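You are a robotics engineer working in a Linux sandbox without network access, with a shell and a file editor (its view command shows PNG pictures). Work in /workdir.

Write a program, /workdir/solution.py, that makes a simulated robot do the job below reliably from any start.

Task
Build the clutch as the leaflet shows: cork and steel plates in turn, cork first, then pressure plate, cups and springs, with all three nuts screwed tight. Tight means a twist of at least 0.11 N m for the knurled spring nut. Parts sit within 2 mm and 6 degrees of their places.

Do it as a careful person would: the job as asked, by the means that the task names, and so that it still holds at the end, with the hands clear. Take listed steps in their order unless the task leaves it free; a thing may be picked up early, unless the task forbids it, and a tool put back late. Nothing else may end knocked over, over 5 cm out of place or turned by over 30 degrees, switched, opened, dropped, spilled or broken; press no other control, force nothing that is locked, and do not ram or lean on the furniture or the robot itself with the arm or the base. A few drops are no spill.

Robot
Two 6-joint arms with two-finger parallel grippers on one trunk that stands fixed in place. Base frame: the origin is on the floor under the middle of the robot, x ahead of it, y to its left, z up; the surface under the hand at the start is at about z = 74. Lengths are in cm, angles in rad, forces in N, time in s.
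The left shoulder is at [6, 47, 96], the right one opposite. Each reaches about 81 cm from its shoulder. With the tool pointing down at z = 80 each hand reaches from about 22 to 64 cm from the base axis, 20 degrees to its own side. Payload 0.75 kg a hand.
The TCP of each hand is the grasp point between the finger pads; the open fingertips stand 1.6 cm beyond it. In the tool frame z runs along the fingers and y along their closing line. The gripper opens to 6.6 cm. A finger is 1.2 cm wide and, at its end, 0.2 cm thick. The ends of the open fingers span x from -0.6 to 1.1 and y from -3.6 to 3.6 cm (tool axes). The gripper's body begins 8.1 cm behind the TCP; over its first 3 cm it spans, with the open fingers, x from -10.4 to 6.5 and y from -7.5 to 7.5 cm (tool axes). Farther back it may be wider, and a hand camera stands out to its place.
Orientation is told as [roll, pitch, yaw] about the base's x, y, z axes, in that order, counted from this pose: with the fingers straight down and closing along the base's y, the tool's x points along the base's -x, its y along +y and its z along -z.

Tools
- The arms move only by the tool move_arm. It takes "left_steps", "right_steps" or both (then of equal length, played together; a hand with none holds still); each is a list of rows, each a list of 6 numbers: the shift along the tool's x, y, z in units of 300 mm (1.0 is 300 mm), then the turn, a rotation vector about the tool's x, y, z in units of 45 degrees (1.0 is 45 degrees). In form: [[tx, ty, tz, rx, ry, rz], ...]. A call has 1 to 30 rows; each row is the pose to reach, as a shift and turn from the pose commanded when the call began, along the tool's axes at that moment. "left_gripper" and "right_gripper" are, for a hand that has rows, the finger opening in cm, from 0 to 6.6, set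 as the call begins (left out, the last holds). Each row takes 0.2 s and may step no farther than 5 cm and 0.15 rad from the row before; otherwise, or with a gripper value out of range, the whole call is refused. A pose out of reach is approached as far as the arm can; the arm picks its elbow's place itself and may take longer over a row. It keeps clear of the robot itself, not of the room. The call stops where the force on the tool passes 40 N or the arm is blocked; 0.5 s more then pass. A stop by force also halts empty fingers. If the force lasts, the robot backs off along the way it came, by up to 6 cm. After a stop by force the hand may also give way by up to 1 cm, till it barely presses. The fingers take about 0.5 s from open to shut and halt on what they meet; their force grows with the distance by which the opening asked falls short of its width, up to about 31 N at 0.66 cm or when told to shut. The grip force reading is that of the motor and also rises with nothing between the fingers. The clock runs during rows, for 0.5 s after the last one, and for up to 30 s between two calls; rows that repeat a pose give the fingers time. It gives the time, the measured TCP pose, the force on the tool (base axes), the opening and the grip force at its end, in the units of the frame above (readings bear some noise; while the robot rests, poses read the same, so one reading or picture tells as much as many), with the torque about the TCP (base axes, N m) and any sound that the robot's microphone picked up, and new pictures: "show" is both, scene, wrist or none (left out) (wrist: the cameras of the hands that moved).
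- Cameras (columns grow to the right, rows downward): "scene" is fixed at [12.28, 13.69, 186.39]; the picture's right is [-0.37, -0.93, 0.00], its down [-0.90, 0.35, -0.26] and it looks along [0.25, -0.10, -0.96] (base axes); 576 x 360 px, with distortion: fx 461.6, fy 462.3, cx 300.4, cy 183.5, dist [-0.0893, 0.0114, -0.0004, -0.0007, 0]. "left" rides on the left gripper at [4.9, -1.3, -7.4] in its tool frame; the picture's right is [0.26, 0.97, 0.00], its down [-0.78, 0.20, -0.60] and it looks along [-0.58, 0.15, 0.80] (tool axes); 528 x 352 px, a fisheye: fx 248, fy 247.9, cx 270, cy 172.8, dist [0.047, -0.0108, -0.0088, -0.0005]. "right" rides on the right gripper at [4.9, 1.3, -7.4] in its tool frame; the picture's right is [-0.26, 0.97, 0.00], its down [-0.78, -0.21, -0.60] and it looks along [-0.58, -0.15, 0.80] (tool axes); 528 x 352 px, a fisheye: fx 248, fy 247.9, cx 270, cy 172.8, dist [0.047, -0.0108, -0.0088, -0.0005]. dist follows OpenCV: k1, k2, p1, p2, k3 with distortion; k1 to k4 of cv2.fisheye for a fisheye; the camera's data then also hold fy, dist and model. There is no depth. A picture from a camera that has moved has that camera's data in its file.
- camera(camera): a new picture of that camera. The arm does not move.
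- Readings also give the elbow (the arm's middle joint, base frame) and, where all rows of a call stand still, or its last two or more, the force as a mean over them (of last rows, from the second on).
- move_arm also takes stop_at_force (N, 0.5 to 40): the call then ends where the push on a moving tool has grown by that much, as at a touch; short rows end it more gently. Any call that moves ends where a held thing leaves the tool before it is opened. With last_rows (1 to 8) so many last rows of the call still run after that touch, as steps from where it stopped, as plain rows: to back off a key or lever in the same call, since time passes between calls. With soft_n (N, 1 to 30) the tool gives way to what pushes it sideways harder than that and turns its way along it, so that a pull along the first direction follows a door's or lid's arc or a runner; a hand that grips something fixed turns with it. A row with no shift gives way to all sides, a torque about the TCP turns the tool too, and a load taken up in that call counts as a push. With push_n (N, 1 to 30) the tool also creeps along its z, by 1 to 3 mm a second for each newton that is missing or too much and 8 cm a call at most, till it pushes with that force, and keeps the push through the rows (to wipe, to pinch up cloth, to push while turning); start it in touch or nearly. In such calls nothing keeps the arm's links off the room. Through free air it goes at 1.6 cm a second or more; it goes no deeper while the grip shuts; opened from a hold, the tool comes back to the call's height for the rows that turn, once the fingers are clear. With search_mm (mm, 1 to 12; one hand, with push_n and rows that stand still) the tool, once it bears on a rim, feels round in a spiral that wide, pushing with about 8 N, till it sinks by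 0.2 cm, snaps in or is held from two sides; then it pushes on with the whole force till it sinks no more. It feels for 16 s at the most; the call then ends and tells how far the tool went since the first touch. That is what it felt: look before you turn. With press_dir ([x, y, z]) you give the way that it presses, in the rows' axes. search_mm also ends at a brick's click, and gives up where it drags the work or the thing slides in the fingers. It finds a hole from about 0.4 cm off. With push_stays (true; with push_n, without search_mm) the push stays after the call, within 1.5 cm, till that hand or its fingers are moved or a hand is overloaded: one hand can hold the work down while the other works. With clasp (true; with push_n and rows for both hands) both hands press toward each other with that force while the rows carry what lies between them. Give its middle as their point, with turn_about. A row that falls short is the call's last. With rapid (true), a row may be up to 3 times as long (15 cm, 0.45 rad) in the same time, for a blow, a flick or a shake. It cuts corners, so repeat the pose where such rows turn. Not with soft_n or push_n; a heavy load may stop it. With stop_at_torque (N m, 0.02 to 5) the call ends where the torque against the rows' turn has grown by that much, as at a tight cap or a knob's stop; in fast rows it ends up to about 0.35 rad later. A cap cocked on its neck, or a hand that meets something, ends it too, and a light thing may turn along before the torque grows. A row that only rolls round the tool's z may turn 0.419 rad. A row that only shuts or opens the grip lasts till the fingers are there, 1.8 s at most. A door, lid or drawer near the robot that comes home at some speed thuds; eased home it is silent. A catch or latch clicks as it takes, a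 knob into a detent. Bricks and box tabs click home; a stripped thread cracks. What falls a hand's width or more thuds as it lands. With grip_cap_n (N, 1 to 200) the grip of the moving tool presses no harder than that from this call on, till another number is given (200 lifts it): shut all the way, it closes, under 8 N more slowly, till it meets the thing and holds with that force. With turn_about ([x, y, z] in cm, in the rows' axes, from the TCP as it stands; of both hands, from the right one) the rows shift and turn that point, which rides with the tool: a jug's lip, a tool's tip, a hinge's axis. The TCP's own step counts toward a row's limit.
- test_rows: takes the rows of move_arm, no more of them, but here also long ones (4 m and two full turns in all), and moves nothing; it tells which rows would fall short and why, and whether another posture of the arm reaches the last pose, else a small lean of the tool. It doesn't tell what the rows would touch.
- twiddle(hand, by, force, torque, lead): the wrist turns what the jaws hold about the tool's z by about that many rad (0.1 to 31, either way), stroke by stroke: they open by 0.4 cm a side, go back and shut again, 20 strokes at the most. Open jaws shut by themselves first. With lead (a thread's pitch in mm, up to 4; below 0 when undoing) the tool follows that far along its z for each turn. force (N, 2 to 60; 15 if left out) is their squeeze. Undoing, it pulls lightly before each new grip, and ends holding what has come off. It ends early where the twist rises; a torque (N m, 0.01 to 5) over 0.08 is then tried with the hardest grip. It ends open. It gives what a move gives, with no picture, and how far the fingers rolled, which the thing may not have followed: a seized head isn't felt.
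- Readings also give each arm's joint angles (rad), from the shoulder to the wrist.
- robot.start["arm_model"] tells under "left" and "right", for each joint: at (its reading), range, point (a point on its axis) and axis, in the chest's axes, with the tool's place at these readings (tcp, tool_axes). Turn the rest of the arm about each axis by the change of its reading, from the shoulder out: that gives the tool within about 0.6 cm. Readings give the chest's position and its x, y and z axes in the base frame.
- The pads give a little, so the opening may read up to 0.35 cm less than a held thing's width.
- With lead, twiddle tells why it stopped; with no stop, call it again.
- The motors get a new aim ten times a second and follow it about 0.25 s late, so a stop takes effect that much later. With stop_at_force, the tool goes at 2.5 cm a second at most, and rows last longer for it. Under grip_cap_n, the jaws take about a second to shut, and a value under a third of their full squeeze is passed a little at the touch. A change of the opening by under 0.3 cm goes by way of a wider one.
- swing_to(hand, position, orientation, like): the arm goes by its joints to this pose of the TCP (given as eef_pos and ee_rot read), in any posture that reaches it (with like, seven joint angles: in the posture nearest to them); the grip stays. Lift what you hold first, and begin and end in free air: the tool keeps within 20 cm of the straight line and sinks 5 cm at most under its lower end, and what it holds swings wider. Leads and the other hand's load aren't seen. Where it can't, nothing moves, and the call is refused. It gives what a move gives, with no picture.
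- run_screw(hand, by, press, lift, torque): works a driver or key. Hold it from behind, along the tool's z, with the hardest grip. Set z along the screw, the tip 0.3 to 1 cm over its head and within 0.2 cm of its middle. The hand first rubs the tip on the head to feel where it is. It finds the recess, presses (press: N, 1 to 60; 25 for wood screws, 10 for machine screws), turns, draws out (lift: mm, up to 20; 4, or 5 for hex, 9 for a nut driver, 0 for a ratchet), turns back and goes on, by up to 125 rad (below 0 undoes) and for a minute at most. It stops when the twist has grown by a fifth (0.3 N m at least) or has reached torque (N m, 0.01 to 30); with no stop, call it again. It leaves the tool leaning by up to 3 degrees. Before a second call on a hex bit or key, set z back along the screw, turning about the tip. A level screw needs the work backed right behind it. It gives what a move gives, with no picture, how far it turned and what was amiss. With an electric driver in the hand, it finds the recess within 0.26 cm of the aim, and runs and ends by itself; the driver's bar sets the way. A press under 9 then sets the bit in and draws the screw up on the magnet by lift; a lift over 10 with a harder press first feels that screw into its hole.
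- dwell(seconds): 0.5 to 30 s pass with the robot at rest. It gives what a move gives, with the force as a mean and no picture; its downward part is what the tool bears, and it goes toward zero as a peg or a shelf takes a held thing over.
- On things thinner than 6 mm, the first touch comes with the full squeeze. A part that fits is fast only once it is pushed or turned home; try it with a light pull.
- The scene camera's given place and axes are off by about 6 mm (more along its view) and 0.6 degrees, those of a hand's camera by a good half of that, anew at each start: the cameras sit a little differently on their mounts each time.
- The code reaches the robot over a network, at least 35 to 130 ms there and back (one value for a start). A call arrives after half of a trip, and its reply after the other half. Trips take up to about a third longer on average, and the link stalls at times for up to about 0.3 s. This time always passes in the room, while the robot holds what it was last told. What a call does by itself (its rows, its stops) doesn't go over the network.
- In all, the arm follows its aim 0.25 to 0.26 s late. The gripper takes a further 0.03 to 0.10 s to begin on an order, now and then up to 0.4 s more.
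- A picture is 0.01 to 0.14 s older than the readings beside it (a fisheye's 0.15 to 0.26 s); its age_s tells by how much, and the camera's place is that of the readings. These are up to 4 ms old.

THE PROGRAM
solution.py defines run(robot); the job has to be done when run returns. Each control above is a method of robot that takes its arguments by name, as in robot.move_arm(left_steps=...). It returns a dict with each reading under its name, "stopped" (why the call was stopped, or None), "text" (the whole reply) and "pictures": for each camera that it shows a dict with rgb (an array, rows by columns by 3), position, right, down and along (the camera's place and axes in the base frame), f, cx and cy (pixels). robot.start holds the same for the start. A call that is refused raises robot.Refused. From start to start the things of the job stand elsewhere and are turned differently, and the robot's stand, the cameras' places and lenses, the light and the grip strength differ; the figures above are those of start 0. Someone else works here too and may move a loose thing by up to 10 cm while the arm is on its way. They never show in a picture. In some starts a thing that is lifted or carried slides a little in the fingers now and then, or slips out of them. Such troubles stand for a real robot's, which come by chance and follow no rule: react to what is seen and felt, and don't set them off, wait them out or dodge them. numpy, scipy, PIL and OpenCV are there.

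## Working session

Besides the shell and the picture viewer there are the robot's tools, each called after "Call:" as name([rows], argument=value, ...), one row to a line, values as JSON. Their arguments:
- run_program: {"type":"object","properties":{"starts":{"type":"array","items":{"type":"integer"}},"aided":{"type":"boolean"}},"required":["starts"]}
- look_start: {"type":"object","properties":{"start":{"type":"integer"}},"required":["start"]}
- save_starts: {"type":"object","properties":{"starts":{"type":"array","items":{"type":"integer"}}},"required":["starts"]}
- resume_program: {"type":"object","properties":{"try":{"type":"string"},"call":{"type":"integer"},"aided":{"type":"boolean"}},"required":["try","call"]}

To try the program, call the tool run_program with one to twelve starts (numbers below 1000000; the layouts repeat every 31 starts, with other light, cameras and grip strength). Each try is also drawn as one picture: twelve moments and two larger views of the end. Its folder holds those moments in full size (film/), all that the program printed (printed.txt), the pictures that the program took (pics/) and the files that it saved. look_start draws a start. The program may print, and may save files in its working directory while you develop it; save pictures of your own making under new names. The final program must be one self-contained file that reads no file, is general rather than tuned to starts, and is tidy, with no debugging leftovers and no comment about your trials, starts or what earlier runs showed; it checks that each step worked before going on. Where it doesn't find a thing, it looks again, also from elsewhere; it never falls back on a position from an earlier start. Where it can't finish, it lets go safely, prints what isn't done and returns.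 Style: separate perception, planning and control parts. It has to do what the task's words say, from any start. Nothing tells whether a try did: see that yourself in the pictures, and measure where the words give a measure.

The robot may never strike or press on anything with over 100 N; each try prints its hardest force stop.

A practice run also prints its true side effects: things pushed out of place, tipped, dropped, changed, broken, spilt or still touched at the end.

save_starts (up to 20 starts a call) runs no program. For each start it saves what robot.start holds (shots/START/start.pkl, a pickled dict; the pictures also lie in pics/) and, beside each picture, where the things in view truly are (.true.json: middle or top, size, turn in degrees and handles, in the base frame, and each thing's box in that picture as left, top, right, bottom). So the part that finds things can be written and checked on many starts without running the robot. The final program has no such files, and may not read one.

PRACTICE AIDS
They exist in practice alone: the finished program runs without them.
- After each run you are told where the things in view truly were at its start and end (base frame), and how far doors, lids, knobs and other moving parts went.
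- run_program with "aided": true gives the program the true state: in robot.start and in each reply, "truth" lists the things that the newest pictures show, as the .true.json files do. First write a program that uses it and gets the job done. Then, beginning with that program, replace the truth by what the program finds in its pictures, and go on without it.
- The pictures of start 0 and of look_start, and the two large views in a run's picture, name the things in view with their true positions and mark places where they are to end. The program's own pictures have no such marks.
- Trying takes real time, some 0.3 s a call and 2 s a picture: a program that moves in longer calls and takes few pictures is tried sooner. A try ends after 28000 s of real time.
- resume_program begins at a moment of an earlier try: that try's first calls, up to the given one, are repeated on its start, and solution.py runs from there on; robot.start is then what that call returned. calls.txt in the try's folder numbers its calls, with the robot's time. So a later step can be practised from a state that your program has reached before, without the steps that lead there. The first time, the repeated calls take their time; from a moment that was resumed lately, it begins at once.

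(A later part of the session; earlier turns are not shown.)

```bash
cd /workdir; cat src/e_scene.py; cat src/m_survey.py
```

```text
# --------------------------------------------------------------------------
# Perception: what is where
# --------------------------------------------------------------------------

def standing(place):
    return flat_pose(place[0, 3], place[1, 3], TABLE, yaw_of(place))


def of_kind(things, shape):
    return [thing for thing in things if thing.shape.name == shape.name]


class Scene:
    """The things on the table as they were last seen."""

    WORKPLACE = (-20, -49), (22, 49)

    def __init__(self, start):
        self.calibration = Calibration(start)
        self.trays, self.basket, self.leaflet, self.parts = {}, None, None, []
        self.leads, self.basket_lost, self.basket_dragged, self.seat_unchecked = [], False, np.zeros(3), False

    def middle(self):
        """The frame on the table between the two trays."""
        return blend(self.trays["left"].pose, self.trays["right"].pose, 0.5)

    def spot_tray(self, shot):
        """Looks for the tray on a hand's own side."""
        hand, side = shot.hand, SIDES[shot.hand]
        self.calibration.learn_mount(shot)
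        if hand not in self.trays:
            picture = self.calibration.picture(shot)
            fit = find_tray(picture, Tray(side), np.array([48, 10 + 32 * side, TABLE]), 22)
            if tray_merit(picture, Tray(side), fit) > 0.45:
                self.trays[hand] = Thing(Tray(side), standing(fit.pose))
                self.calibration.note(shot, picture, self.trays[hand], fit)
                self.calibration.solve(4)
        return hand in self.trays

    def spot_basket(self, picture, centre, reach):
        shape = self.basket.shape if self.basket else Basket()
        fit = find_basket(picture, shape, centre, reach, self.basket and yaw_of(self.basket.pose))
        note('basket', tell(fit.pose), merit(fit))
        if merit(fit) > 0.38:
            self.basket, self.basket_lost = Thing(shape, standing(fit.pose)), False
        return merit(fit) > 0.38

    def spot_leaflet(self, picture):
        fit = find_leaflet(picture, Leaflet(), self.middle() @ flat_pose(18, 0, 0))
        note('leaflet', tell(inverse(self.middle()) @ fit.pose), merit(fit))
        if merit(fit) > 0.4:
            self.leaflet = Thing(Leaflet(), standing(fit.pose))
        return merit(fit) > 0.4

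    def calibrate(self, shot):
        """Betters the calibration by the fingertips, the trays and the basket in a shot."""
        self.calibration.learn_mount(shot)
        picture = self.calibration.picture(shot)
        rough = sum(sighting.hand == shot.hand for sighting in self.calibration.sightings) < 4
        for thing in [*self.trays.values(), *filter(None, [self.basket])]:
            if picture.shows(picture.project(apply(thing.pose, thing.shape.edges(picture.eye_in(thing.pose))[0]))
                             ).mean() > 0.35:
                fit = nearby_fit(picture, thing.shape, thing.pose, doubt(1, 1, 2, 2))
                if rough and thing is not self.basket:
                    fit = max(fit, find_tray(picture, thing.shape, thing.pose[:3, 3], 5), key=merit)
                if merit(fit) > (0.4 if thing is self.basket else 0.55):
                    self.calibration.note(shot, picture, thing, fit)
        self.calibration.solve(3 if rough else 1)

    def missing(self, shape):
        """How many parts of a kind are neither in the basket nor known on the table."""
        return (len(of_kind(seats(self.basket.shape), shape))
                - len(of_kind(self.parts + self.basket.shape.mounted, shape)))

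    def is_on_basket(self, part):
        """Whether a part lies on the basket, or may lean on it."""
        return apart(part.pose, self.basket.pose) < Basket.wall_outer + part.shape.size * isinstance(part.shape, Plate)

    def lose(self, part):
        """Keeps only a lead to a part that is not as it was thought to be; over the basket it may be in its seat."""
        if part in self.parts:
            self.parts.remove(part)
        self.leads.append(part)
        self.seat_unchecked |= self.is_on_basket(part)

    def lying_on(self, part):
        """The known parts that lie on a plate; heights are seen too roughly to put a ring over the pressure plate."""
        def lies_on(other):
            if isinstance(other.shape, Sleeve):
                return apart(other.pose, part.pose) < part.shape.outer and other.pose[2, 3] > part.pose[2, 3] + 0.3
            favour = 0.7 * (isinstance(other.shape, PressurePlate) - isinstance(part.shape, PressurePlate))
            return (apart(other.pose, part.pose) < part.shape.outer + other.shape.outer + 0.2
                    and other.pose[2, 3] + favour > part.pose[2, 3])

        return [other for other in self.parts if isinstance(part.shape, Plate) and other is not part and lies_on(other)]

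    def things(self):
        return [*self.trays.values(), *filter(None, (self.basket, self.leaflet)), *self.parts]

    def support(self, points):
        """The height of the table or the tray under points."""
        return TABLE + Tray.top * np.any([box_distance(apply(inverse(tray.pose), points)[..., :2], *tray.shape.bounds()) < 0
                                          for tray in self.trays.values()], axis=0)

    def uncovered(self, shot):
        """A shot as a picture less what the basket, the leaflet and the known parts cover."""
        picture = self.calibration.picture(shot)
        for thing in [self.basket, self.leaflet, *self.parts]:
            for hull in thing.shape.hulls():
                picture.hide(apply(thing.pose, hull), 1)
        return picture

    def is_new(self, shape, place):
        """Whether a part at a place would be another than the known ones, and than those drawn on the leaflet."""
        if self.leaflet.shape.distance(apply(inverse(self.leaflet.pose), place[:3, 3])) < 0:
            return False
        if isinstance(shape, Plate):
            others = of_kind(self.parts, shape) + [self.basket] * bool(lean_of(place) < 12 * DEG)
            return all(apart(place, other.pose) > 2.5 for other in others)
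        return all(apart(place, other.pose) > 1.1 for other in self.parts if isinstance(other.shape, Sleeve))

    def suspect_plates(self, shots, shape, centre, reach, leaning=False):
        """Places at which the shots seem to show a kind of plate, level or leaning, the likeliest first."""
        found, places = [], []
        for picture in map(self.calibration.picture, shots):
            if leaning:
                fits = find_leaning_plates(picture, shape, np.array([*centre[:2], TABLE + Basket.floor]), reach, 5)
            else:
                fits = [fit for level in (TABLE + 0.6, TABLE + Tray.rail_top + 0.3) for fit in find_plates(
                    picture, shape, np.array([*centre[:2], level]), reach, 4, doubt(0.5, 0.6, 4, 4))]
            found += [(merit(fit), fit.pose) for fit in fits if coloured_share(picture, shape, fit.pose) > 0.35]
        for score, place in sorted(found, key=first, reverse=True):
            if score > 0.25 and self.is_new(shape, place) and all(apart(place, other[1]) > 2.5 for other in places):
                places.append((score, place))
        return places

    def bare_slots(self, shape):
        """The places on the rails of a kind of plate's own tray at which no plate is known to lie."""
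        tray, plates = self.trays[shape.side], [part for part in self.parts if isinstance(part.shape, Plate)]
        places = [tray.pose @ flat_pose(*slot, Tray.rail_top + shape.thick) for slot in tray.shape.slots()]
        return [place for place in places if all(apart(place, plate.pose) > 4 for plate in plates)]

    def suspect_sleeves(self, shots, shapes, centre, reach):
        """For each of some kinds of small part, the places at which the shots seem to show one."""
        maps = []
        for shot in shots:
            view = FlatView(self.uncovered(shot), np.array([*centre[:2], TABLE + Tray.top]), reach, 0.25)
            maps.append(view.blobs([shape.tint for shape in shapes]))
        beyond = box_distance(apply(inverse(self.middle()), view.points)[..., :2], *self.WORKPLACE)
        spots = np.concatenate([tray.shape.spots() @ tray.pose[:2, :2].T + tray.pose[:2, 3] for tray in self.trays.values()])
        off_spots = np.linalg.norm(view.points[..., None, :2] - spots, axis=-1).min(axis=-1)
        weights, suspects = np.interp(beyond, (0, 6, 14), (1, 0.5, 0)) * np.interp(off_spots, (0.6, 1.4), (0.6, 1)), []
        for kind in np.swapaxes(maps, 0, 1):
            scores = cv2.GaussianBlur(median_of(kind), (0, 0), 1) * weights.astype(np.float32)
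            suspects.append([(scores[cell], flat_pose(*view.points[cell]))
                             for cell in peaks_of(scores, 5, 8) if scores[cell] > 0.06])
        return suspects

    def identify(self, picture, shape, place):
        """The pose of a part that seems to be near a place, or None if it is not there."""
        if isinstance(shape, Plate):
            prior = doubt(0.5, 0.5, 3, 4)
            fits = [nearby_fit(picture, shape, place, prior, reach) for reach in (0.3, 1.0)]
            fits += find_plates(picture, shape, place[:3, 3], 1.5, 2, prior)
            fit = best_turned(picture, shape, max(fits, key=merit), prior)
            expected = any(apart(fit.pose, slot) < 1 for slot in self.bare_slots(shape))
        else:
            expected = False
            levels = {self.support(place[:3, 3] + 1.5 * heading(k * np.pi / 2)) for k in range(4)}
            fit = find_sleeve(picture, shape, [picture.on_level(picture.project(place[:3, 3]), level + 1) - UP
                                               for level in levels])
        note('identify', shape.name, tell(fit.pose), '%.2f %d' % (fit.support, fit.count), true_near(shape, fit.pose))
        return fit.pose if is_there(picture, shape, fit, expected) else None

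    def local_fit(self, picture, shape, last, reach):
        """Fits a loose part within reach of its last place."""
        if isinstance(shape, Plate):
            prior = doubt(0.5, 0.2, 1.5, 4)
            return best_turned(picture, shape, nearby_fit(picture, shape, last, prior, reach), prior)
        height = self.support(last[:3, 3]) + (shape.rests()[-1][2, 3] if is_lying(last) else shape.top)
        guess = raised(last, height - last[2, 3]) if abs(height - last[2, 3]) < 0.5 else last
        return resting_fit(picture, shape, best_slid(picture, shape, guess, reach, 0.1)[1])

    def refit(self, picture, part, reach):
        """The pose of a part within reach of its last place, or None if it is not there."""
        fit = self.local_fit(picture, part.shape, part.pose, reach)
        note('sight', part.shape.name, tell(fit.pose), '%.2f %d' % (fit.support, fit.count), fit.pose[:3, 3] - part.pose[:3, 3], true_near(part.shape, fit.pose))
        return fit.pose if is_there(picture, part.shape, fit, expected=True) else None

    def agreed_pose(self, pictures, shape, places):
        """Of the poses that some pictures gave for a small part, the one that they bear out best; None if only one does."""
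        fits = [[self.local_fit(picture, shape, place, 0.5) for picture in pictures] for place in places]
        best = np.argmax([0.1 * sum(place[:3, 2] @ other[:3, 2] > 0.9 for other in places)
                          + sum(likelihood(picture, shape, fit) for picture, fit in zip(pictures, row))
                          for place, row in zip(places, fits)])
        witnesses = sum(is_there(picture, shape, fit, expected=True) for picture, fit in zip(pictures, fits[best]))
        return places[best] if witnesses >= min(2, len(pictures)) else None

    def refit_held(self, picture, tool, shape, held, firm):
        """Fits a part in the fingers anew; if it was `firm` there, only clear signs show that it has slid."""
        spreads = np.array([0.25, 0.06, 0.2, 1.5 * DEG, 3 * DEG, 1.5 * DEG])
        prior, passes = in_axes(np.diag(spreads ** -2), held[:3, :3]), (2, 1.5, 1, 0.8, 0.7)
        steps = np.arange(-0.5, 0.51, 0.1)
        poses = np.array([tool @ pose(None, (x, 0, z)) @ held for x in steps for z in steps[1::2]])
        start = poses[np.argmax(edge_scores(picture, shape, poses, 1.5))]
        loose = best_turned(picture, shape, fit_shape(picture, shape, tool @ held, prior, passes, start), prior)
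        if not firm:
            return loose
        tight = fit_shape(picture, shape, tool @ held, 12 * prior, passes[2:])
        return loose if loose.support > tight.support + 0.07 else tight

    def refit_basket(self, picture, screens=(), settled=False):
        """Fits the basket anew, and tells whether it is there; if `settled` it was just seen from about here."""
        basket = self.basket
        shape = Screened(basket.shape, basket.pose, screens, picture.camera)
        if settled:
            fit = fit_shape(picture, shape, basket.pose, doubt(0.08, 0.08, 0.3, 0.4), (1.5, 1, 0.8, 0.7))
        else:
            fit = nearby_fit(picture, shape, basket.pose, doubt(0.3, 0.2, 0.5, 1))
        if not settled and fit.support < 0.45:
            poses = slid(basket.pose, 1.6, 0.2, np.arange(-10, 11, 2.5) * DEG)
            wide = nearby_fit(picture, shape, poses[np.argmax(edge_scores(picture, shape, poses, 2))], doubt(0.3, 0.2, 0.5, 2), 0.3)
            fit = wide if merit(wide) > merit(fit) + 0.04 else fit
        note('  basket', '%.2f %d' % (fit.support, fit.count), tell(fit.pose), true_near(Basket, fit.pose))
        if fit.support > 0.36 and fit.count > 25:
            basket.pose = fit.pose
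        return basket.pose is fit.pose

    def seat_fit(self, picture, seat):
        """The pose in the basket's frame of a part at or over its seat, level or tipped; None if it is not there."""
        shape, frame = seat.shape, self.basket.pose
        if isinstance(shape, Plate):
            hub, wall = (max(top + shape.thick - seat.pose[2, 3], 0.35) for top in (Basket.hub_top, Basket.wall_top))
            tipped = [(0.63 * hub, hub / 7.8)] if isinstance(shape, SteelPlate) else [(0.5 * wall, wall / 10.3)]
            guesses = [raised(seat.pose, rise) for rise in (0, hub, wall)] + [
                raised(pose(turn(tilt * heading(k * np.pi / 3))) @ pose(seat.pose[:3, :3]), seat.pose[2, 3] + rise)
                for k in range(6) for rise, tilt in tipped + [((hub + wall) / 2, (wall - hub) / 8.3)]]
            astray = find_plates(picture, shape, apply(frame, (0, 0, Basket.wall_top)), 2.5, 2, doubt(0.4, 0.5, 6, 4))
            guesses += [inverse(frame) @ fit.pose for fit in astray if apart(fit.pose, frame) < 3]
            prior = doubt(0.2, 0.2, 2, 3)
        else:
            guesses = [raised(seat.pose, rise) for rise in ((-0.9, -0.6, -0.3) if isinstance(shape, Nut) else np.arange(0, 4.1, 0.4))]
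            prior = doubt(0.1, 0.3, 2, 1)
        fits = [screened_fit(picture, shape, frame @ guess, prior, [self.basket]) for guess in guesses]
        note('  seat fits', np.array([merit(fit) for fit in fits]))
        fit = best_turned(picture, shape, max(fits, key=merit), prior, [self.basket])
        note('  seat fit', tell(inverse(frame) @ fit.pose), '%.2f %d' % (fit.support, fit.count))
        return inverse(frame) @ fit.pose if is_mounted(picture, shape, fit, self.basket) else None
# --------------------------------------------------------------------------
# Control: looking the table over
# --------------------------------------------------------------------------

class Surveyor:
    """Finds the things on the table."""

    # Targets ahead of the table's middle and toward the hand's own side, distances, and turns of the wrist.
    TRAY_VIEWS = [(0, 29, 36, 0.0), (-12, 38, 30, -0.7), (0, 29, 28, -1.6), (0, 29, 28, 1.6)]
    TABLE_VIEWS = [(12, 42, 28, 0.7), (15, 22, 28, 0.0), (14, 4, 28, -0.5), (0, 10, 28, 0.0),
                   (-13, 2, 28, 0.5), (-15, 20, 28, 0.0)]
    EDGE_VIEWS = [(x, y, 22, spin) for x, spin in ((-17, 0.9), (17, -0.9)) for y in (42, 28, 14, 2)[::-x // 17]]

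    def __init__(self, worker):
        self.worker, self.scene, self.refuted = worker, worker.scene, []

    def views(self, hand, views, offset=(0, 0)):
        """Looks at places on the table one after the other, and yields the shots."""
        side = SIDES[hand]
        for x, y, distance, spin in views:
            target = apply(self.scene.middle(), (x + offset[0], side * (y + offset[1]), 1))
            if self.worker.look(target, distance, side * spin, hands=[hand]):
                yield self.worker.arm.shot()

    def find_tray(self, hand):
        if self.scene.spot_tray(self.worker.arms[hand].shot()):
            return
        for x, y in itertools.product((42, 52), (0, -14, 14)):
            if self.worker.look((x, 10 + 32 * SIDES[hand] + y, TABLE), 38, hands=[hand]):
                if self.scene.spot_tray(self.worker.arm.shot()):
                    return
        raise Setback("the %s tray was not found" % hand)

    def find_basket(self):
        for offset, hand in itertools.product(((0, 0), (-8, 0), (4, 8)), SIDES):
            for _ in self.views(hand, [(0, 0, 34, 0.0)], offset):
                if self.scene.spot_basket(self.worker.picture(), self.scene.middle()[:3, 3], 18):
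                    return
        raise Setback("the basket was not found")

    def find_leaflet(self):
        for x, hand in itertools.product((-12, -18), SIDES):
            tool = self.scene.middle() @ pose(pointing(0, 15 * DEG), (x, 10 * SIDES[hand], 28))
            if np.isfinite(self.worker.space.strain(hand, tool)):
                self.worker.use(hand)
                self.worker.go(tool, **SEE)
                if self.scene.spot_leaflet(self.worker.picture()):
                    return

    def survey(self):
        """Calibrates both arms while they look the table over, and gives their shots."""
        scene, shots = self.scene, []
        for hand in SIDES:
            self.find_tray(hand)
        scene.leaflet = Thing(Leaflet(), scene.middle() @ flat_pose(15, 0, 0))
        for hand in SIDES:
            for views in (self.TRAY_VIEWS, self.TABLE_VIEWS):
                for shot in self.views(hand, views):
                    scene.calibrate(shot)
                    shots.append(shot)
                if not scene.basket:
                    self.find_basket()
                    self.find_leaflet()
        scene.calibration.solve(3)
        return shots

    def take_stock(self):
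        """Finds the furniture of the job, and as many of the parts as lie in plain view."""
        scene, shots = self.scene, self.survey()
        for shape in (PressurePlate(), SteelPlate(), CorkPlate()):
            own = [shot for shot in shots if shot.hand == shape.side][:len(self.TRAY_VIEWS)]
            self.check(shape, scene.suspect_plates(own, shape, scene.trays[shape.side].pose[:3, 3], 14), 5)
            self.check_slots(shape)
        shapes = [Cup(), Nut(), Spring()]
        for shape, suspects in zip(shapes, scene.suspect_sleeves(shots, shapes, scene.middle()[:3, 3], 54)):
            self.check(shape, suspects)

    def check(self, shape, suspects, most=8, thorough=False):
        """Takes a close look at places that seem to show a part, as long as one of its kind is missing."""
        scene, is_plate = self.scene, isinstance(shape, Plate)
        ranked = [(score * 0.5 ** self.letdowns(shape, place), place) for score, place in suspects]
        for score, place in sorted(ranked, key=first, reverse=True)[:most]:
            if scene.missing(shape) <= 0 or not scene.is_new(shape, place) or score < 0.025:
                continue
            note('suspect', shape.name, '%.2f' % score, tell(place))
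            found = place
            if not (is_plate and score > 0.55):
                picture = self.look_closely(shape, place)
                found = scene.identify(picture, shape, place) if picture else None
            if found is not None and not is_plate and (thorough or lean_of(found) > 0.5):
                found = self.review(shape, found, picture)
            if found is not None and scene.is_new(shape, found):
                scene.parts.append(Thing(shape, found))
            else:
                self.refuted.append(Thing(shape, place))

    def look_closely(self, shape, place):
        """A picture of a place, from another side after each letdown; a plate is first seen face on, then aslant."""
        count = self.letdowns(shape, place)
        slant, facing = (0.65 * (count % 3 > 0), place[:3, 2]) if isinstance(shape, Plate) else (0.45, UP)
        return self.worker.look(place[:3, 3], shape.close_look, (0, 1.4, -1.4)[count % 3], slant, facing)

    def check_slots(self, shape):
        """Takes a close look at the bare rails for a ring that did not show from afar."""
        if not isinstance(shape, PressurePlate):
            self.check(shape, [(0.2, place) for place in self.scene.bare_slots(shape)])

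    def review(self, shape, place, picture):
        """The pose of a small part after two more looks at it from other sides, or None if these do not show it."""
        others = [self.worker.look(place[:3, 3], shape.close_look, spin, slant) for spin, slant in ((1.6, 0.45), (-1.6, 0.1))]
        others = [other for other in others if other]
        places = [place] + [self.scene.identify(other, shape, place) for other in others]
        return self.scene.agreed_pose([picture] + others, shape, [place for place in places if place is not None])

    def distrust(self, part):
        """Forgets a part that may have been seen wrongly, so that its kind is searched for anew."""
        self.scene.parts.remove(part)
        self.refuted.append(part)

    def letdowns(self, shape, place):
        """How often a close look at a place did not show a kind of part."""
        return sum(apart(place, other.pose) < 1.2 for other in of_kind(self.refuted, shape))

    def check_shots(self, shots, shape, centre, reach, most):
        """Follows up what some shots seem to show of a kind of part; tells whether one more was found."""
        scene, before = self.scene, self.scene.missing(shape)
        if shots:
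            self.check(shape, scene.suspect_plates(shots, shape, centre, reach) if isinstance(shape, Plate)
                       else scene.suspect_sleeves(shots, [shape], centre, reach)[0], most, thorough=True)
        return scene.missing(shape) < before

    def check_leaning(self, shot, shape, centre):
        """Follows up what a shot seems to show of a plate that leans on something; tells whether one was found."""
        before = self.scene.missing(shape)
        self.check(shape, self.scene.suspect_plates([shot], shape, centre, 11, leaning=True), 2)
        return self.scene.missing(shape) < before

    def follow_lead(self, lead):
        """Looks for a part round the place where it was last seen."""
        shots, shape, centre = [], lead.shape, np.array([*lead.pose[:2, 3], TABLE + Tray.top])
        for spin, distance, slant in ((0, 26, 0.1), (1.4, 26, 0.3), (-1.4, 32, 0.3)):
            if self.scene.missing(shape) > 0 and self.worker.look(centre, distance, spin, slant):
                shots.append(self.worker.arm.shot())
                if (self.check_shots(shots, shape, centre, distance - 11, 1 + len(shots))
                        or isinstance(shape, Plate) and self.check_leaning(shots[-1], shape, centre)):
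                    return True
        return False

    def follow_leads(self):
        while self.scene.leads:
            self.follow_lead(self.scene.leads.pop())

    def search(self, shape):
        """Looks the whole table over for a kind of part, from new places each time."""
        scene, before = self.scene, self.scene.missing(shape)
        for offset, views in (((0, 0), self.EDGE_VIEWS), ((2, -3), self.TRAY_VIEWS + self.TABLE_VIEWS),
                              ((-3, 5), self.EDGE_VIEWS + self.TRAY_VIEWS)):
            if isinstance(shape, Plate):
                self.check_slots(shape)
            for hand in sorted(SIDES, key=lambda hand: hand != getattr(shape, "side", hand)):
                centre = apply(scene.middle(), (0, 24 * SIDES[hand], 0))
                if scene.missing(shape) < before or self.check_shots(list(self.views(hand, views, offset)), shape, centre, 32, 5):
                    return True
        return False
```

```bash
cd /workdir; cat src/c_vision.py
```

```text
# --------------------------------------------------------------------------
# Perception: pictures, and fitting shapes to them
# --------------------------------------------------------------------------

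Fit = namedtuple("Fit", "pose information support count")
WIDE_SPREADS = (8, 6, 5, 4, 3, 2, 1.5, 1, 0.8)


class Picture:
    """One picture of a hand's fisheye camera, taken from the pose `camera`."""

    def __init__(self, data, camera):
        self.camera = camera
        self.focal = np.array([data["f"], data["fy"]], np.float32)
        self.centre = np.array([data["cx"], data["cy"]], np.float32)
        self.lens = [float(k) for k in data["dist"]]
        self.colour = cv2.GaussianBlur(data["rgb"].astype(np.float32), (0, 0), 0.5)
        self.slope_x = cv2.Scharr(self.colour, -1, 1, 0, scale=1 / 32)
        self.slope_y = cv2.Scharr(self.colour, -1, 0, 1, scale=1 / 32)
        lit = (data["rgb"].max(axis=2) > 12).astype(np.uint8)
        rim = cv2.convexHull(cv2.findNonZero(cv2.erode(lit, np.ones((3, 3), np.uint8))))
        self.free = cv2.fillConvexPoly(np.zeros_like(lit), rim, 1)
        self.free = cv2.erode(self.free, np.ones((5, 5), np.uint8), borderValue=0)
        grain = np.linalg.norm(self.slope_x, axis=2)[self.free > 0]
        self.faint = max(3.0, 3.0 * np.percentile(grain, 40))
        self.bright = np.percentile(tones_of(self.colour[::4, ::4][self.free[::4, ::4] > 0])[:, 0], 90)
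        self.burnt = cv2.erode((self.colour.min(axis=2) > 247).astype(np.uint8), np.ones((5, 5), np.uint8))
        self.directions = {}

    def distorted(self, angle):
        square, k = angle * angle, self.lens
        return 1 + square * (k[0] + square * (k[1] + square * (k[2] + square * k[3])))

    def pixels(self, points):
        """Pixels of points given in the camera's frame."""
        radius = np.hypot(points[..., 0], points[..., 1]) + 1e-9
        angle = np.minimum(np.arctan2(radius, points[..., 2]), 1.35)
        return points[..., :2] * (angle * self.distorted(angle) / radius)[..., None] * self.focal + self.centre

    def project(self, points):
        """Pixels of points given in the base frame."""
        return self.pixels(apply(inverse(self.camera), points))

    def rays(self, pixels):
        """Directions of pixels in the base frame."""
        flat = (np.asarray(pixels, float) - self.centre) / self.focal
        radius = np.linalg.norm(flat, axis=-1) + 1e-9
        angle = radius
        for _ in range(6):
            angle = radius / self.distorted(np.minimum(angle, 1.35))
        rays = np.concatenate([flat * (np.sin(angle) / radius)[..., None], np.cos(angle)[..., None]], -1)
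        return rays @ self.camera[:3, :3].T

    def on_level(self, pixels, height):
        """Where pixels lie if they show something at this height."""
        rays = self.rays(pixels)
        length = (height - self.camera[2, 3]) / np.minimum(rays[..., 2], -1e-3)
        return self.camera[:3, 3] + rays * length[..., None]

    def eye_in(self, frame):
        return apply(inverse(frame), self.camera[:3, 3])

    def hide(self, hull, margin=3):
        """Leaves out what a convex body, given by its corners in the base frame, covers."""
        share = np.linspace(0, 1, 4)[:, None, None, None]
        points = hull[None, :, None] * share + hull[None, None, :] * (1 - share)
        outline = cv2.convexHull(np.round(self.project(points.reshape(-1, 3))).astype(np.int32))
        cv2.fillConvexPoly(self.free, outline, 0)
        cv2.polylines(self.free, [outline], True, 0, 2 * margin)

    def shows(self, pixels):
        return sample(self.free, pixels, cv2.INTER_NEAREST) > 0

    def edge_directions(self, blur):
        if blur not in self.directions:
            self.directions[blur] = edge_directions(self.slope_x, self.slope_y, self.free, self.faint, blur)
        return self.directions[blur]


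class FlatView:
    """A patch of a picture laid out on a plane, level unless axes are given: rows run along x, columns along y."""

    def __init__(self, picture, centre, reach, pitch, axes=np.eye(3)):
        count = int(reach / pitch)
        steps = np.arange(-count, count + 1) * pitch
        self.points = (centre + steps[:, None, None] * axes[:, 0] + steps[:, None] * axes[:, 1]).astype(np.float32)
        pixels = picture.project(self.points)
        self.axes, self.pitch, self.faint = axes, pitch, picture.faint
        self.free = picture.shows(pixels).astype(np.float32)
        sight = picture.camera[:3, 3] - self.points
        distance = np.linalg.norm(sight, axis=2)
        self.clear = (self.free > 0) & (distance < 48) & (sight[..., 2] > 0.55 * distance)
        shrink = pitch * picture.focal[0] / np.linalg.norm(picture.camera[:3, 3] - centre)
        self.colour = sample(cv2.GaussianBlur(picture.colour, (0, 0), 0.3 * shrink + 0.1), pixels)

    def matches(self, outline, yaws, blur, count):
        """The poses at which a flat line drawing best matches the picture's edges."""
        field = edge_directions(cv2.Scharr(self.colour, -1, 0, 1, scale=1 / 32),
                                cv2.Scharr(self.colour, -1, 1, 0, scale=1 / 32),
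                                self.free, self.faint, blur / self.pitch)
        layers = [np.ascontiguousarray(field[..., 0]), np.ascontiguousarray(field[..., 1]), self.free]
        scores = []
        for yaw in yaws:
            points, tangents = (rows @ rot_z(yaw).T for rows in outline)
            cells = np.round(points[:, :2] / self.pitch).astype(int)
            half = np.abs(cells).max(axis=0)
            stencil = np.zeros((3, *(2 * half + 1)), np.float32)
            x, y = tangents[:, 0], tangents[:, 1]
            for layer, values in zip(stencil, (y * y - x * x, -2 * x * y, 1)):
                np.add.at(layer, tuple((cells + half).T), values)
            even, odd, shown = (cv2.filter2D(layer, -1, kernel, borderType=cv2.BORDER_CONSTANT)
                                for layer, kernel in zip(layers, stencil))
            scores.append((even + odd) / (shown + 0.4 * len(points)))
        best, which = np.max(scores, axis=0), np.argmax(scores, axis=0)
        return [(best[cell], pose(self.axes @ rot_z(yaws[which[cell]]), self.points[cell]))
                for cell in peaks_of(best, max(2.4 * blur, 0.7) / self.pitch, count)]

    def blobs(self, tints):
        """For each tint, how much each place is a small spot of it that stands out on all sides."""
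        tones = tones_of(cv2.GaussianBlur(self.colour, (0, 0), 0.25 / self.pitch))
        contrast = np.inf
        for angle in np.arange(8) * np.pi / 8:
            shift = np.round(1.7 * heading(angle)[:2] / self.pitch).astype(int)
            sides = [np.linalg.norm(tones - np.roll(tones, side * shift, (0, 1)), axis=2) for side in (-1, 1)]
            contrast = np.minimum(contrast, 0.7 * np.minimum(*sides) + 0.3 * np.maximum(*sides))
        return np.array([np.where(self.clear, contrast * likeness(tones, tint), np.nan) for tint in tints], np.float32)


def tones_of(colour):
    """Lightness, redness and yellowness; the last two do not change with the light's strength."""
    red, green, blue = np.moveaxis(np.log(colour + 15), -1, 0)
    return np.stack([0.5 * green, 1.5 * (red - green), green - blue], -1)


def likeness(tones, tint):
    """How well tones lie within a range of redness and yellowness."""
    excess = tones[..., 1:] - np.clip(tones[..., 1:], *np.float32(tint))
    return np.exp(-np.sum(excess ** 2, axis=-1) / (2 * 0.14 ** 2))


def peaks_of(scores, radius, count):
    """The cells of the highest local maxima."""
    peaks = np.argwhere(scores >= cv2.dilate(scores, disc(radius).astype(np.uint8)))
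    return [tuple(cell) for cell in peaks[np.argsort(-scores[tuple(peaks.T)])][:count]]


def median_of(maps):
    """The median of some maps where they are not NaN, played down where few are."""
    ranked, count = np.sort(maps, axis=0), np.isfinite(maps).sum(axis=0)
    middle = np.take_along_axis(ranked, np.array([np.maximum(count - 1, 0) // 2, count // 2]), 0).mean(axis=0)
    return np.nan_to_num(middle * count / (count + 0.5)).astype(np.float32)


def edge_directions(slope_x, slope_y, free, faint, blur):
    """Cosine and sine of twice the direction across the edges, weighted by their presence."""
    xx, yy, xy = (np.einsum("ijk,ijk->ij", a, b) for a, b in (
        (slope_x, slope_x), (slope_y, slope_y), (slope_x, slope_y)))
    weight = free / (xx + yy + np.float32(2 * faint ** 2))
    return cv2.GaussianBlur(np.dstack([(xx - yy) * weight, 2 * xy * weight]), (0, 0), blur)


def sample(image, pixels, method=cv2.INTER_LINEAR):
    grid = np.ascontiguousarray(pixels, np.float32)
    grid = grid.reshape(-1, 1, 2) if grid.ndim < 3 else grid.reshape(-1, *grid.shape[-2:])
    return cv2.remap(image, grid, None, method).reshape(pixels.shape[:-1] + image.shape[2:])


def disc(radius):
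    steps = np.arange(-int(radius), int(radius) + 1)
    return (np.hypot(steps[:, None], steps) <= radius).astype(np.float32)


def edge_scores(picture, shape, poses, blur=1.5):
    """How well a shape's edges match the picture at each of some poses close to each other."""
    poses = np.asarray(poses)
    points, tangents, seen = shape.edges(picture.eye_in(poses[len(poses) // 2]))
    keep = np.flatnonzero(seen)[::1 + seen.sum() // 260]
    points, tangents, scores = points[keep].astype(np.float32), tangents[keep].astype(np.float32), []
    for local in np.array_split((inverse(picture.camera) @ poses).astype(np.float32), 1 + len(poses) // 300):
        turns = local[:, :3, :3].transpose(0, 2, 1)
        places = points @ turns + local[:, None, :3, 3]
        pixels = picture.pixels(places)
        x, y = np.moveaxis(picture.pixels(places + 0.02 * tangents @ turns) - pixels, -1, 0)
        field = sample(picture.edge_directions(blur), pixels)
        match = (field[..., 0] * (y * y - x * x) - field[..., 1] * 2 * x * y) / (x * x + y * y + 1e-9)
        scores.append(match.sum(axis=1) / (picture.shows(pixels).sum(axis=1) + 0.25 * len(keep)))
    return np.concatenate(scores)


def slid(start, reach, spacing, yaws=(0.0,)):
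    """Poses on a level grid round a pose, each turned about its own z by the yaws."""
    count = int(round(reach / spacing))
    shifts = np.arange(-count, count + 1) * spacing
    turned = np.array([start @ pose(rot_z(yaw)) for yaw in yaws])
    poses = np.tile(turned, (len(shifts), len(shifts), 1, 1, 1))
    poses[..., 0, 3] += shifts[:, None, None]
    poses[..., 1, 3] += shifts[None, :, None]
    return poses.reshape(-1, 4, 4)


def edge_offsets(picture, place, points, tangents, spread):
    """Looks across each model edge for the picture's edges.

    Gives the offsets in pixels, their weights, how the offsets answer a step of the
    shape, and how well each point is borne out where it stands.
    """
    local = inverse(picture.camera) @ place
    places = apply(local, points)
    pixels = picture.pixels(places)
    motion = np.stack([(picture.pixels(places + 1e-3 * local[:3, k]) - pixels) / 1e-3 for k in range(3)], -1)
    along = unit(np.einsum("nij,nj->ni", motion, tangents))
    across = np.c_[along[:, 1], -along[:, 0]]
    pull = np.einsum("ni,nij->nj", across, motion)
    reach = 2.5 * spread + 1.5
    offsets = np.linspace(-reach, reach, 2 * int(min(reach / 0.5, max(12, reach))) + 1)
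    probes = pixels[:, None] + offsets[None, :, None] * across[:, None]
    slope_x, slope_y = sample(picture.slope_x, probes), sample(picture.slope_y, probes)
    normal = np.linalg.norm(slope_x * across[:, :1, None] + slope_y * across[:, 1:, None], axis=2)
    skew = np.linalg.norm(slope_x * along[:, :1, None] + slope_y * along[:, 1:, None], axis=2)
    before, here, after = normal[:, :-2], normal[:, 1:-1], normal[:, 2:]
    peak = (here > before) & (here >= after) & picture.shows(probes)[:, 1:-1]
    nudge = np.clip(0.5 * (after - before) / np.maximum(2 * here - before - after, 1e-6), -0.5, 0.5)
    found = offsets[1:-1] + nudge * (offsets[1] - offsets[0])
    strength = peak * np.maximum(here ** 2 - 3 * skew[:, 1:-1] ** 2, 0)
    strength /= strength + picture.faint ** 2 + 0.1 * strength.max(axis=1, keepdims=True)
    chance = strength * np.exp(-0.5 * (found / spread) ** 2)
    total = chance.sum(axis=1) + 1e-9
    mean = (chance * found).sum(axis=1) / total
    variance = (chance * found ** 2).sum(axis=1) / total - mean ** 2
    weight = total / (total + 0.25) / (variance + 0.15 + 0.1 * spread ** 2)
    borne = (strength * np.exp(-0.5 * (found / 0.7) ** 2)).max(axis=1)
    return mean, weight, np.c_[pull, np.cross(points, pull)], borne


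def doubt(shift, rise, lean, spin):
    """Information matrix of a guessed pose from its spreads in cm and degrees."""
    return np.diag(1 / np.array([shift, shift, rise, lean * DEG, lean * DEG, spin * DEG]) ** 2)


def in_axes(information, rotation):
    """An information matrix for a frame whose axes are the columns of a rotation."""
    both = np.kron(np.eye(2), rotation)
    return both.T @ information @ both


def fit_shape(picture, shape, guess, prior, spreads=(2.5, 2, 1.5, 1, 0.8, 0.7), start=None):
    """Draws a shape onto the picture's edges; `prior` tells how far the guess is trusted."""
    place = guess if start is None else start
    for spread in spreads:
        points, tangents, seen = shape.edges(picture.eye_in(place))
        seen = seen & picture.shows(picture.project(apply(place, points)))
        if seen.sum() < 8:
            return Fit(guess, np.zeros((6, 6)), 0.0, 0)
        for _ in range(2):
            offset, weight, answer, borne = edge_offsets(picture, place, points[seen], tangents[seen], spread)
            weighted = 0.15 * answer.T * weight
            information = weighted @ answer
            step = np.linalg.solve(information + prior, weighted @ offset + prior @ step_between(place, guess))
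            place = place @ step_pose(step)
    return Fit(place, information, borne.mean(), int(seen.sum()))


def find_fingertips(picture, gap):
    """Fits the fingertips in a picture whose camera is placed in the tool's frame, least surely along its view."""
    sight = unit(Fingertips(0).ends().mean(axis=0) - picture.camera[:3, 3])
    across = unit(np.cross(sight, (0, 1, 0)))
    shape, axes, steps = Fingertips(gap), np.array([across, np.cross(sight, across), sight]), np.arange(-1.1, 1.11, 0.1)
    poses = np.array([pose(None, shift @ axes) for shift in itertools.product(steps, steps, 2.2 * steps)])
    return fit_shape(picture, shape, np.eye(4), in_axes(doubt(0.4, 0.8, 0.35, 0.35), axes),
                     start=poses[np.argmax(edge_scores(picture, shape, poses, 2))])


def merit(fit):
    """How surely a fit shows its shape: well borne out along much of its edges."""
    return fit.support * fit.count / (fit.count + 25)


def tone_of(picture, points):
    """The usual tones of the picture at some points, and how many of the points it shows."""
    pixels = picture.project(points)
    shown = pixels[picture.shows(pixels)]
    return np.median(tones_of(sample(picture.colour, shown)), axis=0) if len(shown) else np.zeros(3), len(shown)


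def tray_merit(picture, tray, fit):
    """The merit of a tray's fit, or none unless a fair share of it shows as a white board."""
    tones, count = tone_of(picture, apply(fit.pose, tray.face()))
    return merit(fit) * (count > 0.2 * len(tray.face()) and tones[0] > picture.bright - 0.22 and tones[2] < 0.28)


def find_tray(picture, tray, centre, reach):
    """Looks for a tray near a point on the table; the camera's pose may be far off."""
    view = FlatView(picture, centre + tray.top * UP, reach + tray.size, 0.4)
    matches = view.matches(tray.outline(), np.arange(-20, 21, 4) * DEG, 0.7, 2 + int(reach / 6))
    return max((fit_shape(picture, tray, raised(place, -tray.top), doubt(2, 2, 4, 3), WIDE_SPREADS)
                for _, place in matches), key=lambda fit: tray_merit(picture, tray, fit))


def find_leaflet(picture, leaflet, guess):
    poses = slid(guess, 16, 1.0, np.arange(-16, 17, 4) * DEG)
    best = np.argsort(-edge_scores(picture, leaflet, poses, 4))[:40:8]
    return max((fit_shape(picture, leaflet, poses[k], doubt(2, 0.3, 0.5, 3), WIDE_SPREADS) for k in best), key=merit)


def turned_fit(picture, shape, guess, prior):
    """Fits a round shape whose centre is about known but not its turn."""
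    period = 2 * np.pi / shape.symmetry
    poses = slid(guess, 0.2, 0.2, np.arange(-period / 2, period / 2, 3 * DEG))
    start = poses[np.argmax(edge_scores(picture, shape, poses, 1.0))]
    return fit_shape(picture, shape, start, prior)


def screened_fit(picture, shape, guess, prior, screens):
    """Fits a shape that lies very close to a guess, and that other things partly hide."""
    return fit_shape(picture, Screened(shape, guess, screens, picture.camera), guess, prior, (2, 1.2, 0.8, 0.7))


def best_turned(picture, shape, fit, prior, screens=()):
    """A part's fit, or one at another turn about its axis if that is clearly better borne out."""
    if not shape.symmetry:
        return fit
    period = 2 * np.pi / shape.symmetry
    poses = slid(fit.pose, 0, 1, wrap(np.arange(6 * DEG, period - 5 * DEG, 2 * DEG), period))
    scores = edge_scores(picture, shape, poses, 1.0).astype(np.float32)
    other = max((screened_fit(picture, shape, poses[k], prior, screens) for k, _ in peaks_of(scores[:, None], 3, 3)), key=merit)
    return other if merit(other) > merit(fit) + 0.03 else fit


def find_plates(picture, shape, centre, reach, count, prior):
    """Fits of a kind of plate that lies about level with a point and within reach of it."""
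    view = FlatView(picture, centre, reach + 6, 0.16)
    return [turned_fit(picture, shape, place, prior)
            for score, place in view.matches(shape.outline(), [0.0], 0.16, count) if score > 0.12]


def find_leaning_plates(picture, shape, centre, reach, count):
    """Fits of a kind of plate that leans in any way within reach of a point."""
    sight, matches, starts = unit(picture.camera[:3, 3] - centre), [], []
    leanings = [turn(lean * heading(bearing)) for lean in np.arange(12, 70, 13) * DEG
                for bearing in np.linspace(0, 2 * np.pi, int(27 * np.sin(lean)), endpoint=False)]
    for axes in (axes for axes in leanings if axes[:, 2] @ sight > 0.55):
        span = 4 + 0.7 * reach * np.hypot(*axes[:2, 2])
        for offset in np.arange(-span, span + 0.1, 2.0):
            view = FlatView(picture, centre + offset * axes[:, 2], reach + 3, 0.25, axes)
            matches += view.matches(shape.outline(), [0.0], 0.22, 2)
    for _, place in sorted(matches, key=first, reverse=True)[:40 * count]:
        if (len(starts) < count and TABLE < apply(place, shape.face())[:, 2].min() + 0.7 < TABLE + Basket.stud_top + 1
                and coloured_share(picture, shape, place) > 0.4
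                and all(np.linalg.norm(place[:3, 2:] - other[:3, 2:], axis=0) @ (4, 1) > 2.5 for other in starts)):
            starts.append(place)
    prior = doubt(0.6, 1.0, 8, 4)
    return [turned_fit(picture, shape, turned_fit(picture, shape, start, prior).pose, prior) for start in starts]


def nearby_fit(picture, shape, guess, prior, reach=0.6):
    """Fits a shape that lies close to a guess."""
    poses = slid(guess, reach, 0.15, (-2 * DEG, 0, 2 * DEG))
    return fit_shape(picture, shape, guess, prior, start=poses[np.argmax(edge_scores(picture, shape, poses))])


def filling(picture, shape, place):
    """How much a small part's outline is filled with its tint, and how much the tint lies just outside it."""
    steps = np.arange(-2.6, 2.61, 0.2)
    sight = unit(place[:3, 3] - picture.camera[:3, 3])
    across = unit(np.cross(sight, picture.camera[:3, 0]))
    plane = (place[:3, 3] + steps[:, None, None] * across + steps[:, None] * np.cross(sight, across)).reshape(-1, 3)
    rays = plane[:, None] + steps[4:-4:2, None] * unit(plane - picture.camera[:3, 3])[:, None]
    depth = cylinder_distance(apply(inverse(place), rays), shape.radius, shape.bottom, shape.top).min(axis=1)
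    pixels = picture.project(plane)
    like, shown = likeness(tones_of(sample(picture.colour, pixels)), shape.tint), picture.shows(pixels)
    return [np.sum(like[zone & shown]) / (np.sum(zone & shown) + 1) for zone in (
        depth < -0.05, (depth > 0.15) & (depth < 0.5))]


def all_round(picture, shape, place):
    """How well the weakest third of a small part's outline is borne out."""
    points, tangents, seen = shape.edges(picture.eye_in(place))
    pixels = picture.project(apply(place, points))
    seen = seen & picture.shows(pixels)
    if seen.sum() < 15:
        return 0.0
    x, y = (pixels[seen] - picture.project(place[:3, 3])).T
    share = np.exp(5 * np.cos(np.arctan2(y, x)[:, None] - np.arange(12) * np.pi / 6) - 5)
    sectors = edge_offsets(picture, place, points[seen], tangents[seen], 0.8)[3] @ share / (share.sum(axis=0) + 0.5)
    return np.sort(sectors[share.sum(axis=0) > 1])[:4].mean()


def step_across(picture, place, radius, height):
    """How much the lightness of a round body changes across a circle on it."""
    x, y, _ = picture.eye_in(place)
    arcs = [arc(radius, height + shift, 16, np.arctan2(y, x) - 1.1, np.arctan2(y, x) + 1.1)[0] for shift in (-0.17, 0.17)]
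    below, above = (tones_of(sample(picture.colour, picture.project(apply(place, points))))[:, 0] for points in arcs)
    return np.abs(above - below).mean()


def is_lying(place):
    return abs(place[2, 2]) < 0.7


def best_slid(picture, shape, guess, reach, spacing):
    """The score and the pose of the best match of a shape within reach of a guess."""
    poses = slid(guess, reach, spacing)
    scores = edge_scores(picture, shape, poses, 1.2)
    return scores.max(), poses[np.argmax(scores)]


def resting_fit(picture, shape, start):
    """Fits a small part that rests about as given."""
    prior = in_axes(doubt(0.4, 0.12, 0.5, 6 if is_lying(start) else 0.5), start[:3, :3])
    return fit_shape(picture, shape, start, prior, (1.5, 1, 0.8, 0.7))


def coloured_share(picture, shape, place, screens=()):
    """The share of a plate's top that has the redness of its kind; less is asked where glare pales it."""
    face, (low, high) = shape.face(), shape.redness
    pixels = picture.project(apply(place, face))
    seen = picture.shows(pixels) & ~screened(screens, place, face + 0.3 * UP, picture.eye_in(place))
    if seen.sum() < 20:
        return 0.0
    colour = sample(picture.colour, pixels[seen])
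    redness = tones_of(colour)[:, 1]
    return np.mean((redness > np.where(colour[:, 0] > 248, 0.45 * low, low)) & (redness < high))


def plate_merit(picture, shape, fit):
    """The merit of a plate's fit, with allowance for edges that cannot show where the picture is burnt out."""
    burnt = sample(picture.burnt, picture.project(apply(fit.pose, shape.outline()[0])), cv2.INTER_NEAREST)
    return merit(fit) / (1 - 0.8 * burnt.mean())


def is_there(picture, shape, fit, expected=False):
    """Whether a fit truly shows a part; less is asked where the part is `expected`."""
    if isinstance(shape, Plate):
        note('   colour %.2f merit %.2f' % (coloured_share(picture, shape, fit.pose), plate_merit(picture, shape, fit)))
        return (plate_merit(picture, shape, fit) > (0.28 if expected else 0.37)
                and coloured_share(picture, shape, fit.pose) > 0.35)
    fill, outline = filling(picture, shape, fit.pose)[0], all_round(picture, shape, fit.pose)
    note('   there', shape.name, '%.2f %.2f %.2f' % (fit.support, outline, fill))
    if isinstance(shape, Cup):
        return fill > 0.3 and outline > 0.18 if expected else fill > 0.55 and outline > 0.23
    return outline > 0.1 and fill > (0.3 if expected or outline > 0.22 else 0.55)


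def is_mounted(picture, shape, fit, basket):
    """Whether a fit shows a part in the basket, whose own edges are easily taken for the part's."""
    if isinstance(shape, Cup):
        return merit(fit) > 0.32
    if isinstance(shape, Sleeve):
        note('   fill %.2f' % filling(picture, shape, fit.pose)[0])
        return filling(picture, shape, fit.pose)[0] > (0.45 if isinstance(shape, Nut) else 0.36)
    note('   colour %.2f' % coloured_share(picture, shape, fit.pose, [basket]))
    return merit(fit) > 0.25 and coloured_share(picture, shape, fit.pose, [basket]) > 0.5


def likelihood(picture, shape, fit):
    """A measure by which to choose among fits of a small part."""
    inside, outside = filling(picture, shape, fit.pose)
    return 0.5 * fit.support + 0.5 * all_round(picture, shape, fit.pose) + 0.3 * (inside - outside) + 0.04 * fit.pose[2, 2]


def find_sleeve(picture, shape, feet):
    """Fits a small part that stands or lies in any way near one of some points."""
    starts = [best_slid(picture, shape, shifted(rest, foot), 1.8, 0.15) for foot in feet for rest in shape.rests()]
    starts.sort(key=lambda start: -start[0] - (not is_lying(start[1])))
    fit = max((resting_fit(picture, shape, start) for _, start in starts[:8 + 2 * len(feet)]),
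              key=lambda fit: likelihood(picture, shape, fit))
    if isinstance(shape, Nut) and is_lying(fit.pose):
        steps = [step_across(picture, fit.pose, shape.collar, side * shape.shoulder) for side in (1, -1)]
        fit = resting_fit(picture, shape, fit.pose @ pose(rot_x(np.pi * np.argmax(steps))))
    return fit


def find_basket(picture, basket, centre, reach, yaw=None):
    """Looks for the basket near a point: first for its blue base, then for its wall; a known yaw is favoured."""
    view = FlatView(picture, centre + basket.base_top * UP, reach + 8, 0.4)
    blue = view.free * (view.colour[..., 2] > 1.2 * view.colour[..., 0] + 4)
    around = cv2.filter2D(blue, -1, disc(9.5 / view.pitch), borderType=cv2.BORDER_CONSTANT)
    base = view.points[around >= 0.9 * around.max()].mean(axis=0)
    view = FlatView(picture, np.array([*base[:2], TABLE + basket.wall_top]), 11, 0.16)
    fits = [turned_fit(picture, basket, raised(place, -basket.wall_top), doubt(0.6, 0.5, 1, 3))
            for _, place in view.matches(basket.outline(), [0.0], 0.16, 3)]
    best = max(fits, key=merit)
    return max((fit_shape(picture, basket, best.pose @ pose(rot_z(k * np.pi / 3)), doubt(0.6, 0.5, 1, 3))
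                for k in range(6)),
               key=lambda fit: merit(fit) + 0.12 * (yaw is not None and abs(wrap(yaw_of(fit.pose) - yaw)) < np.pi / 6))
```

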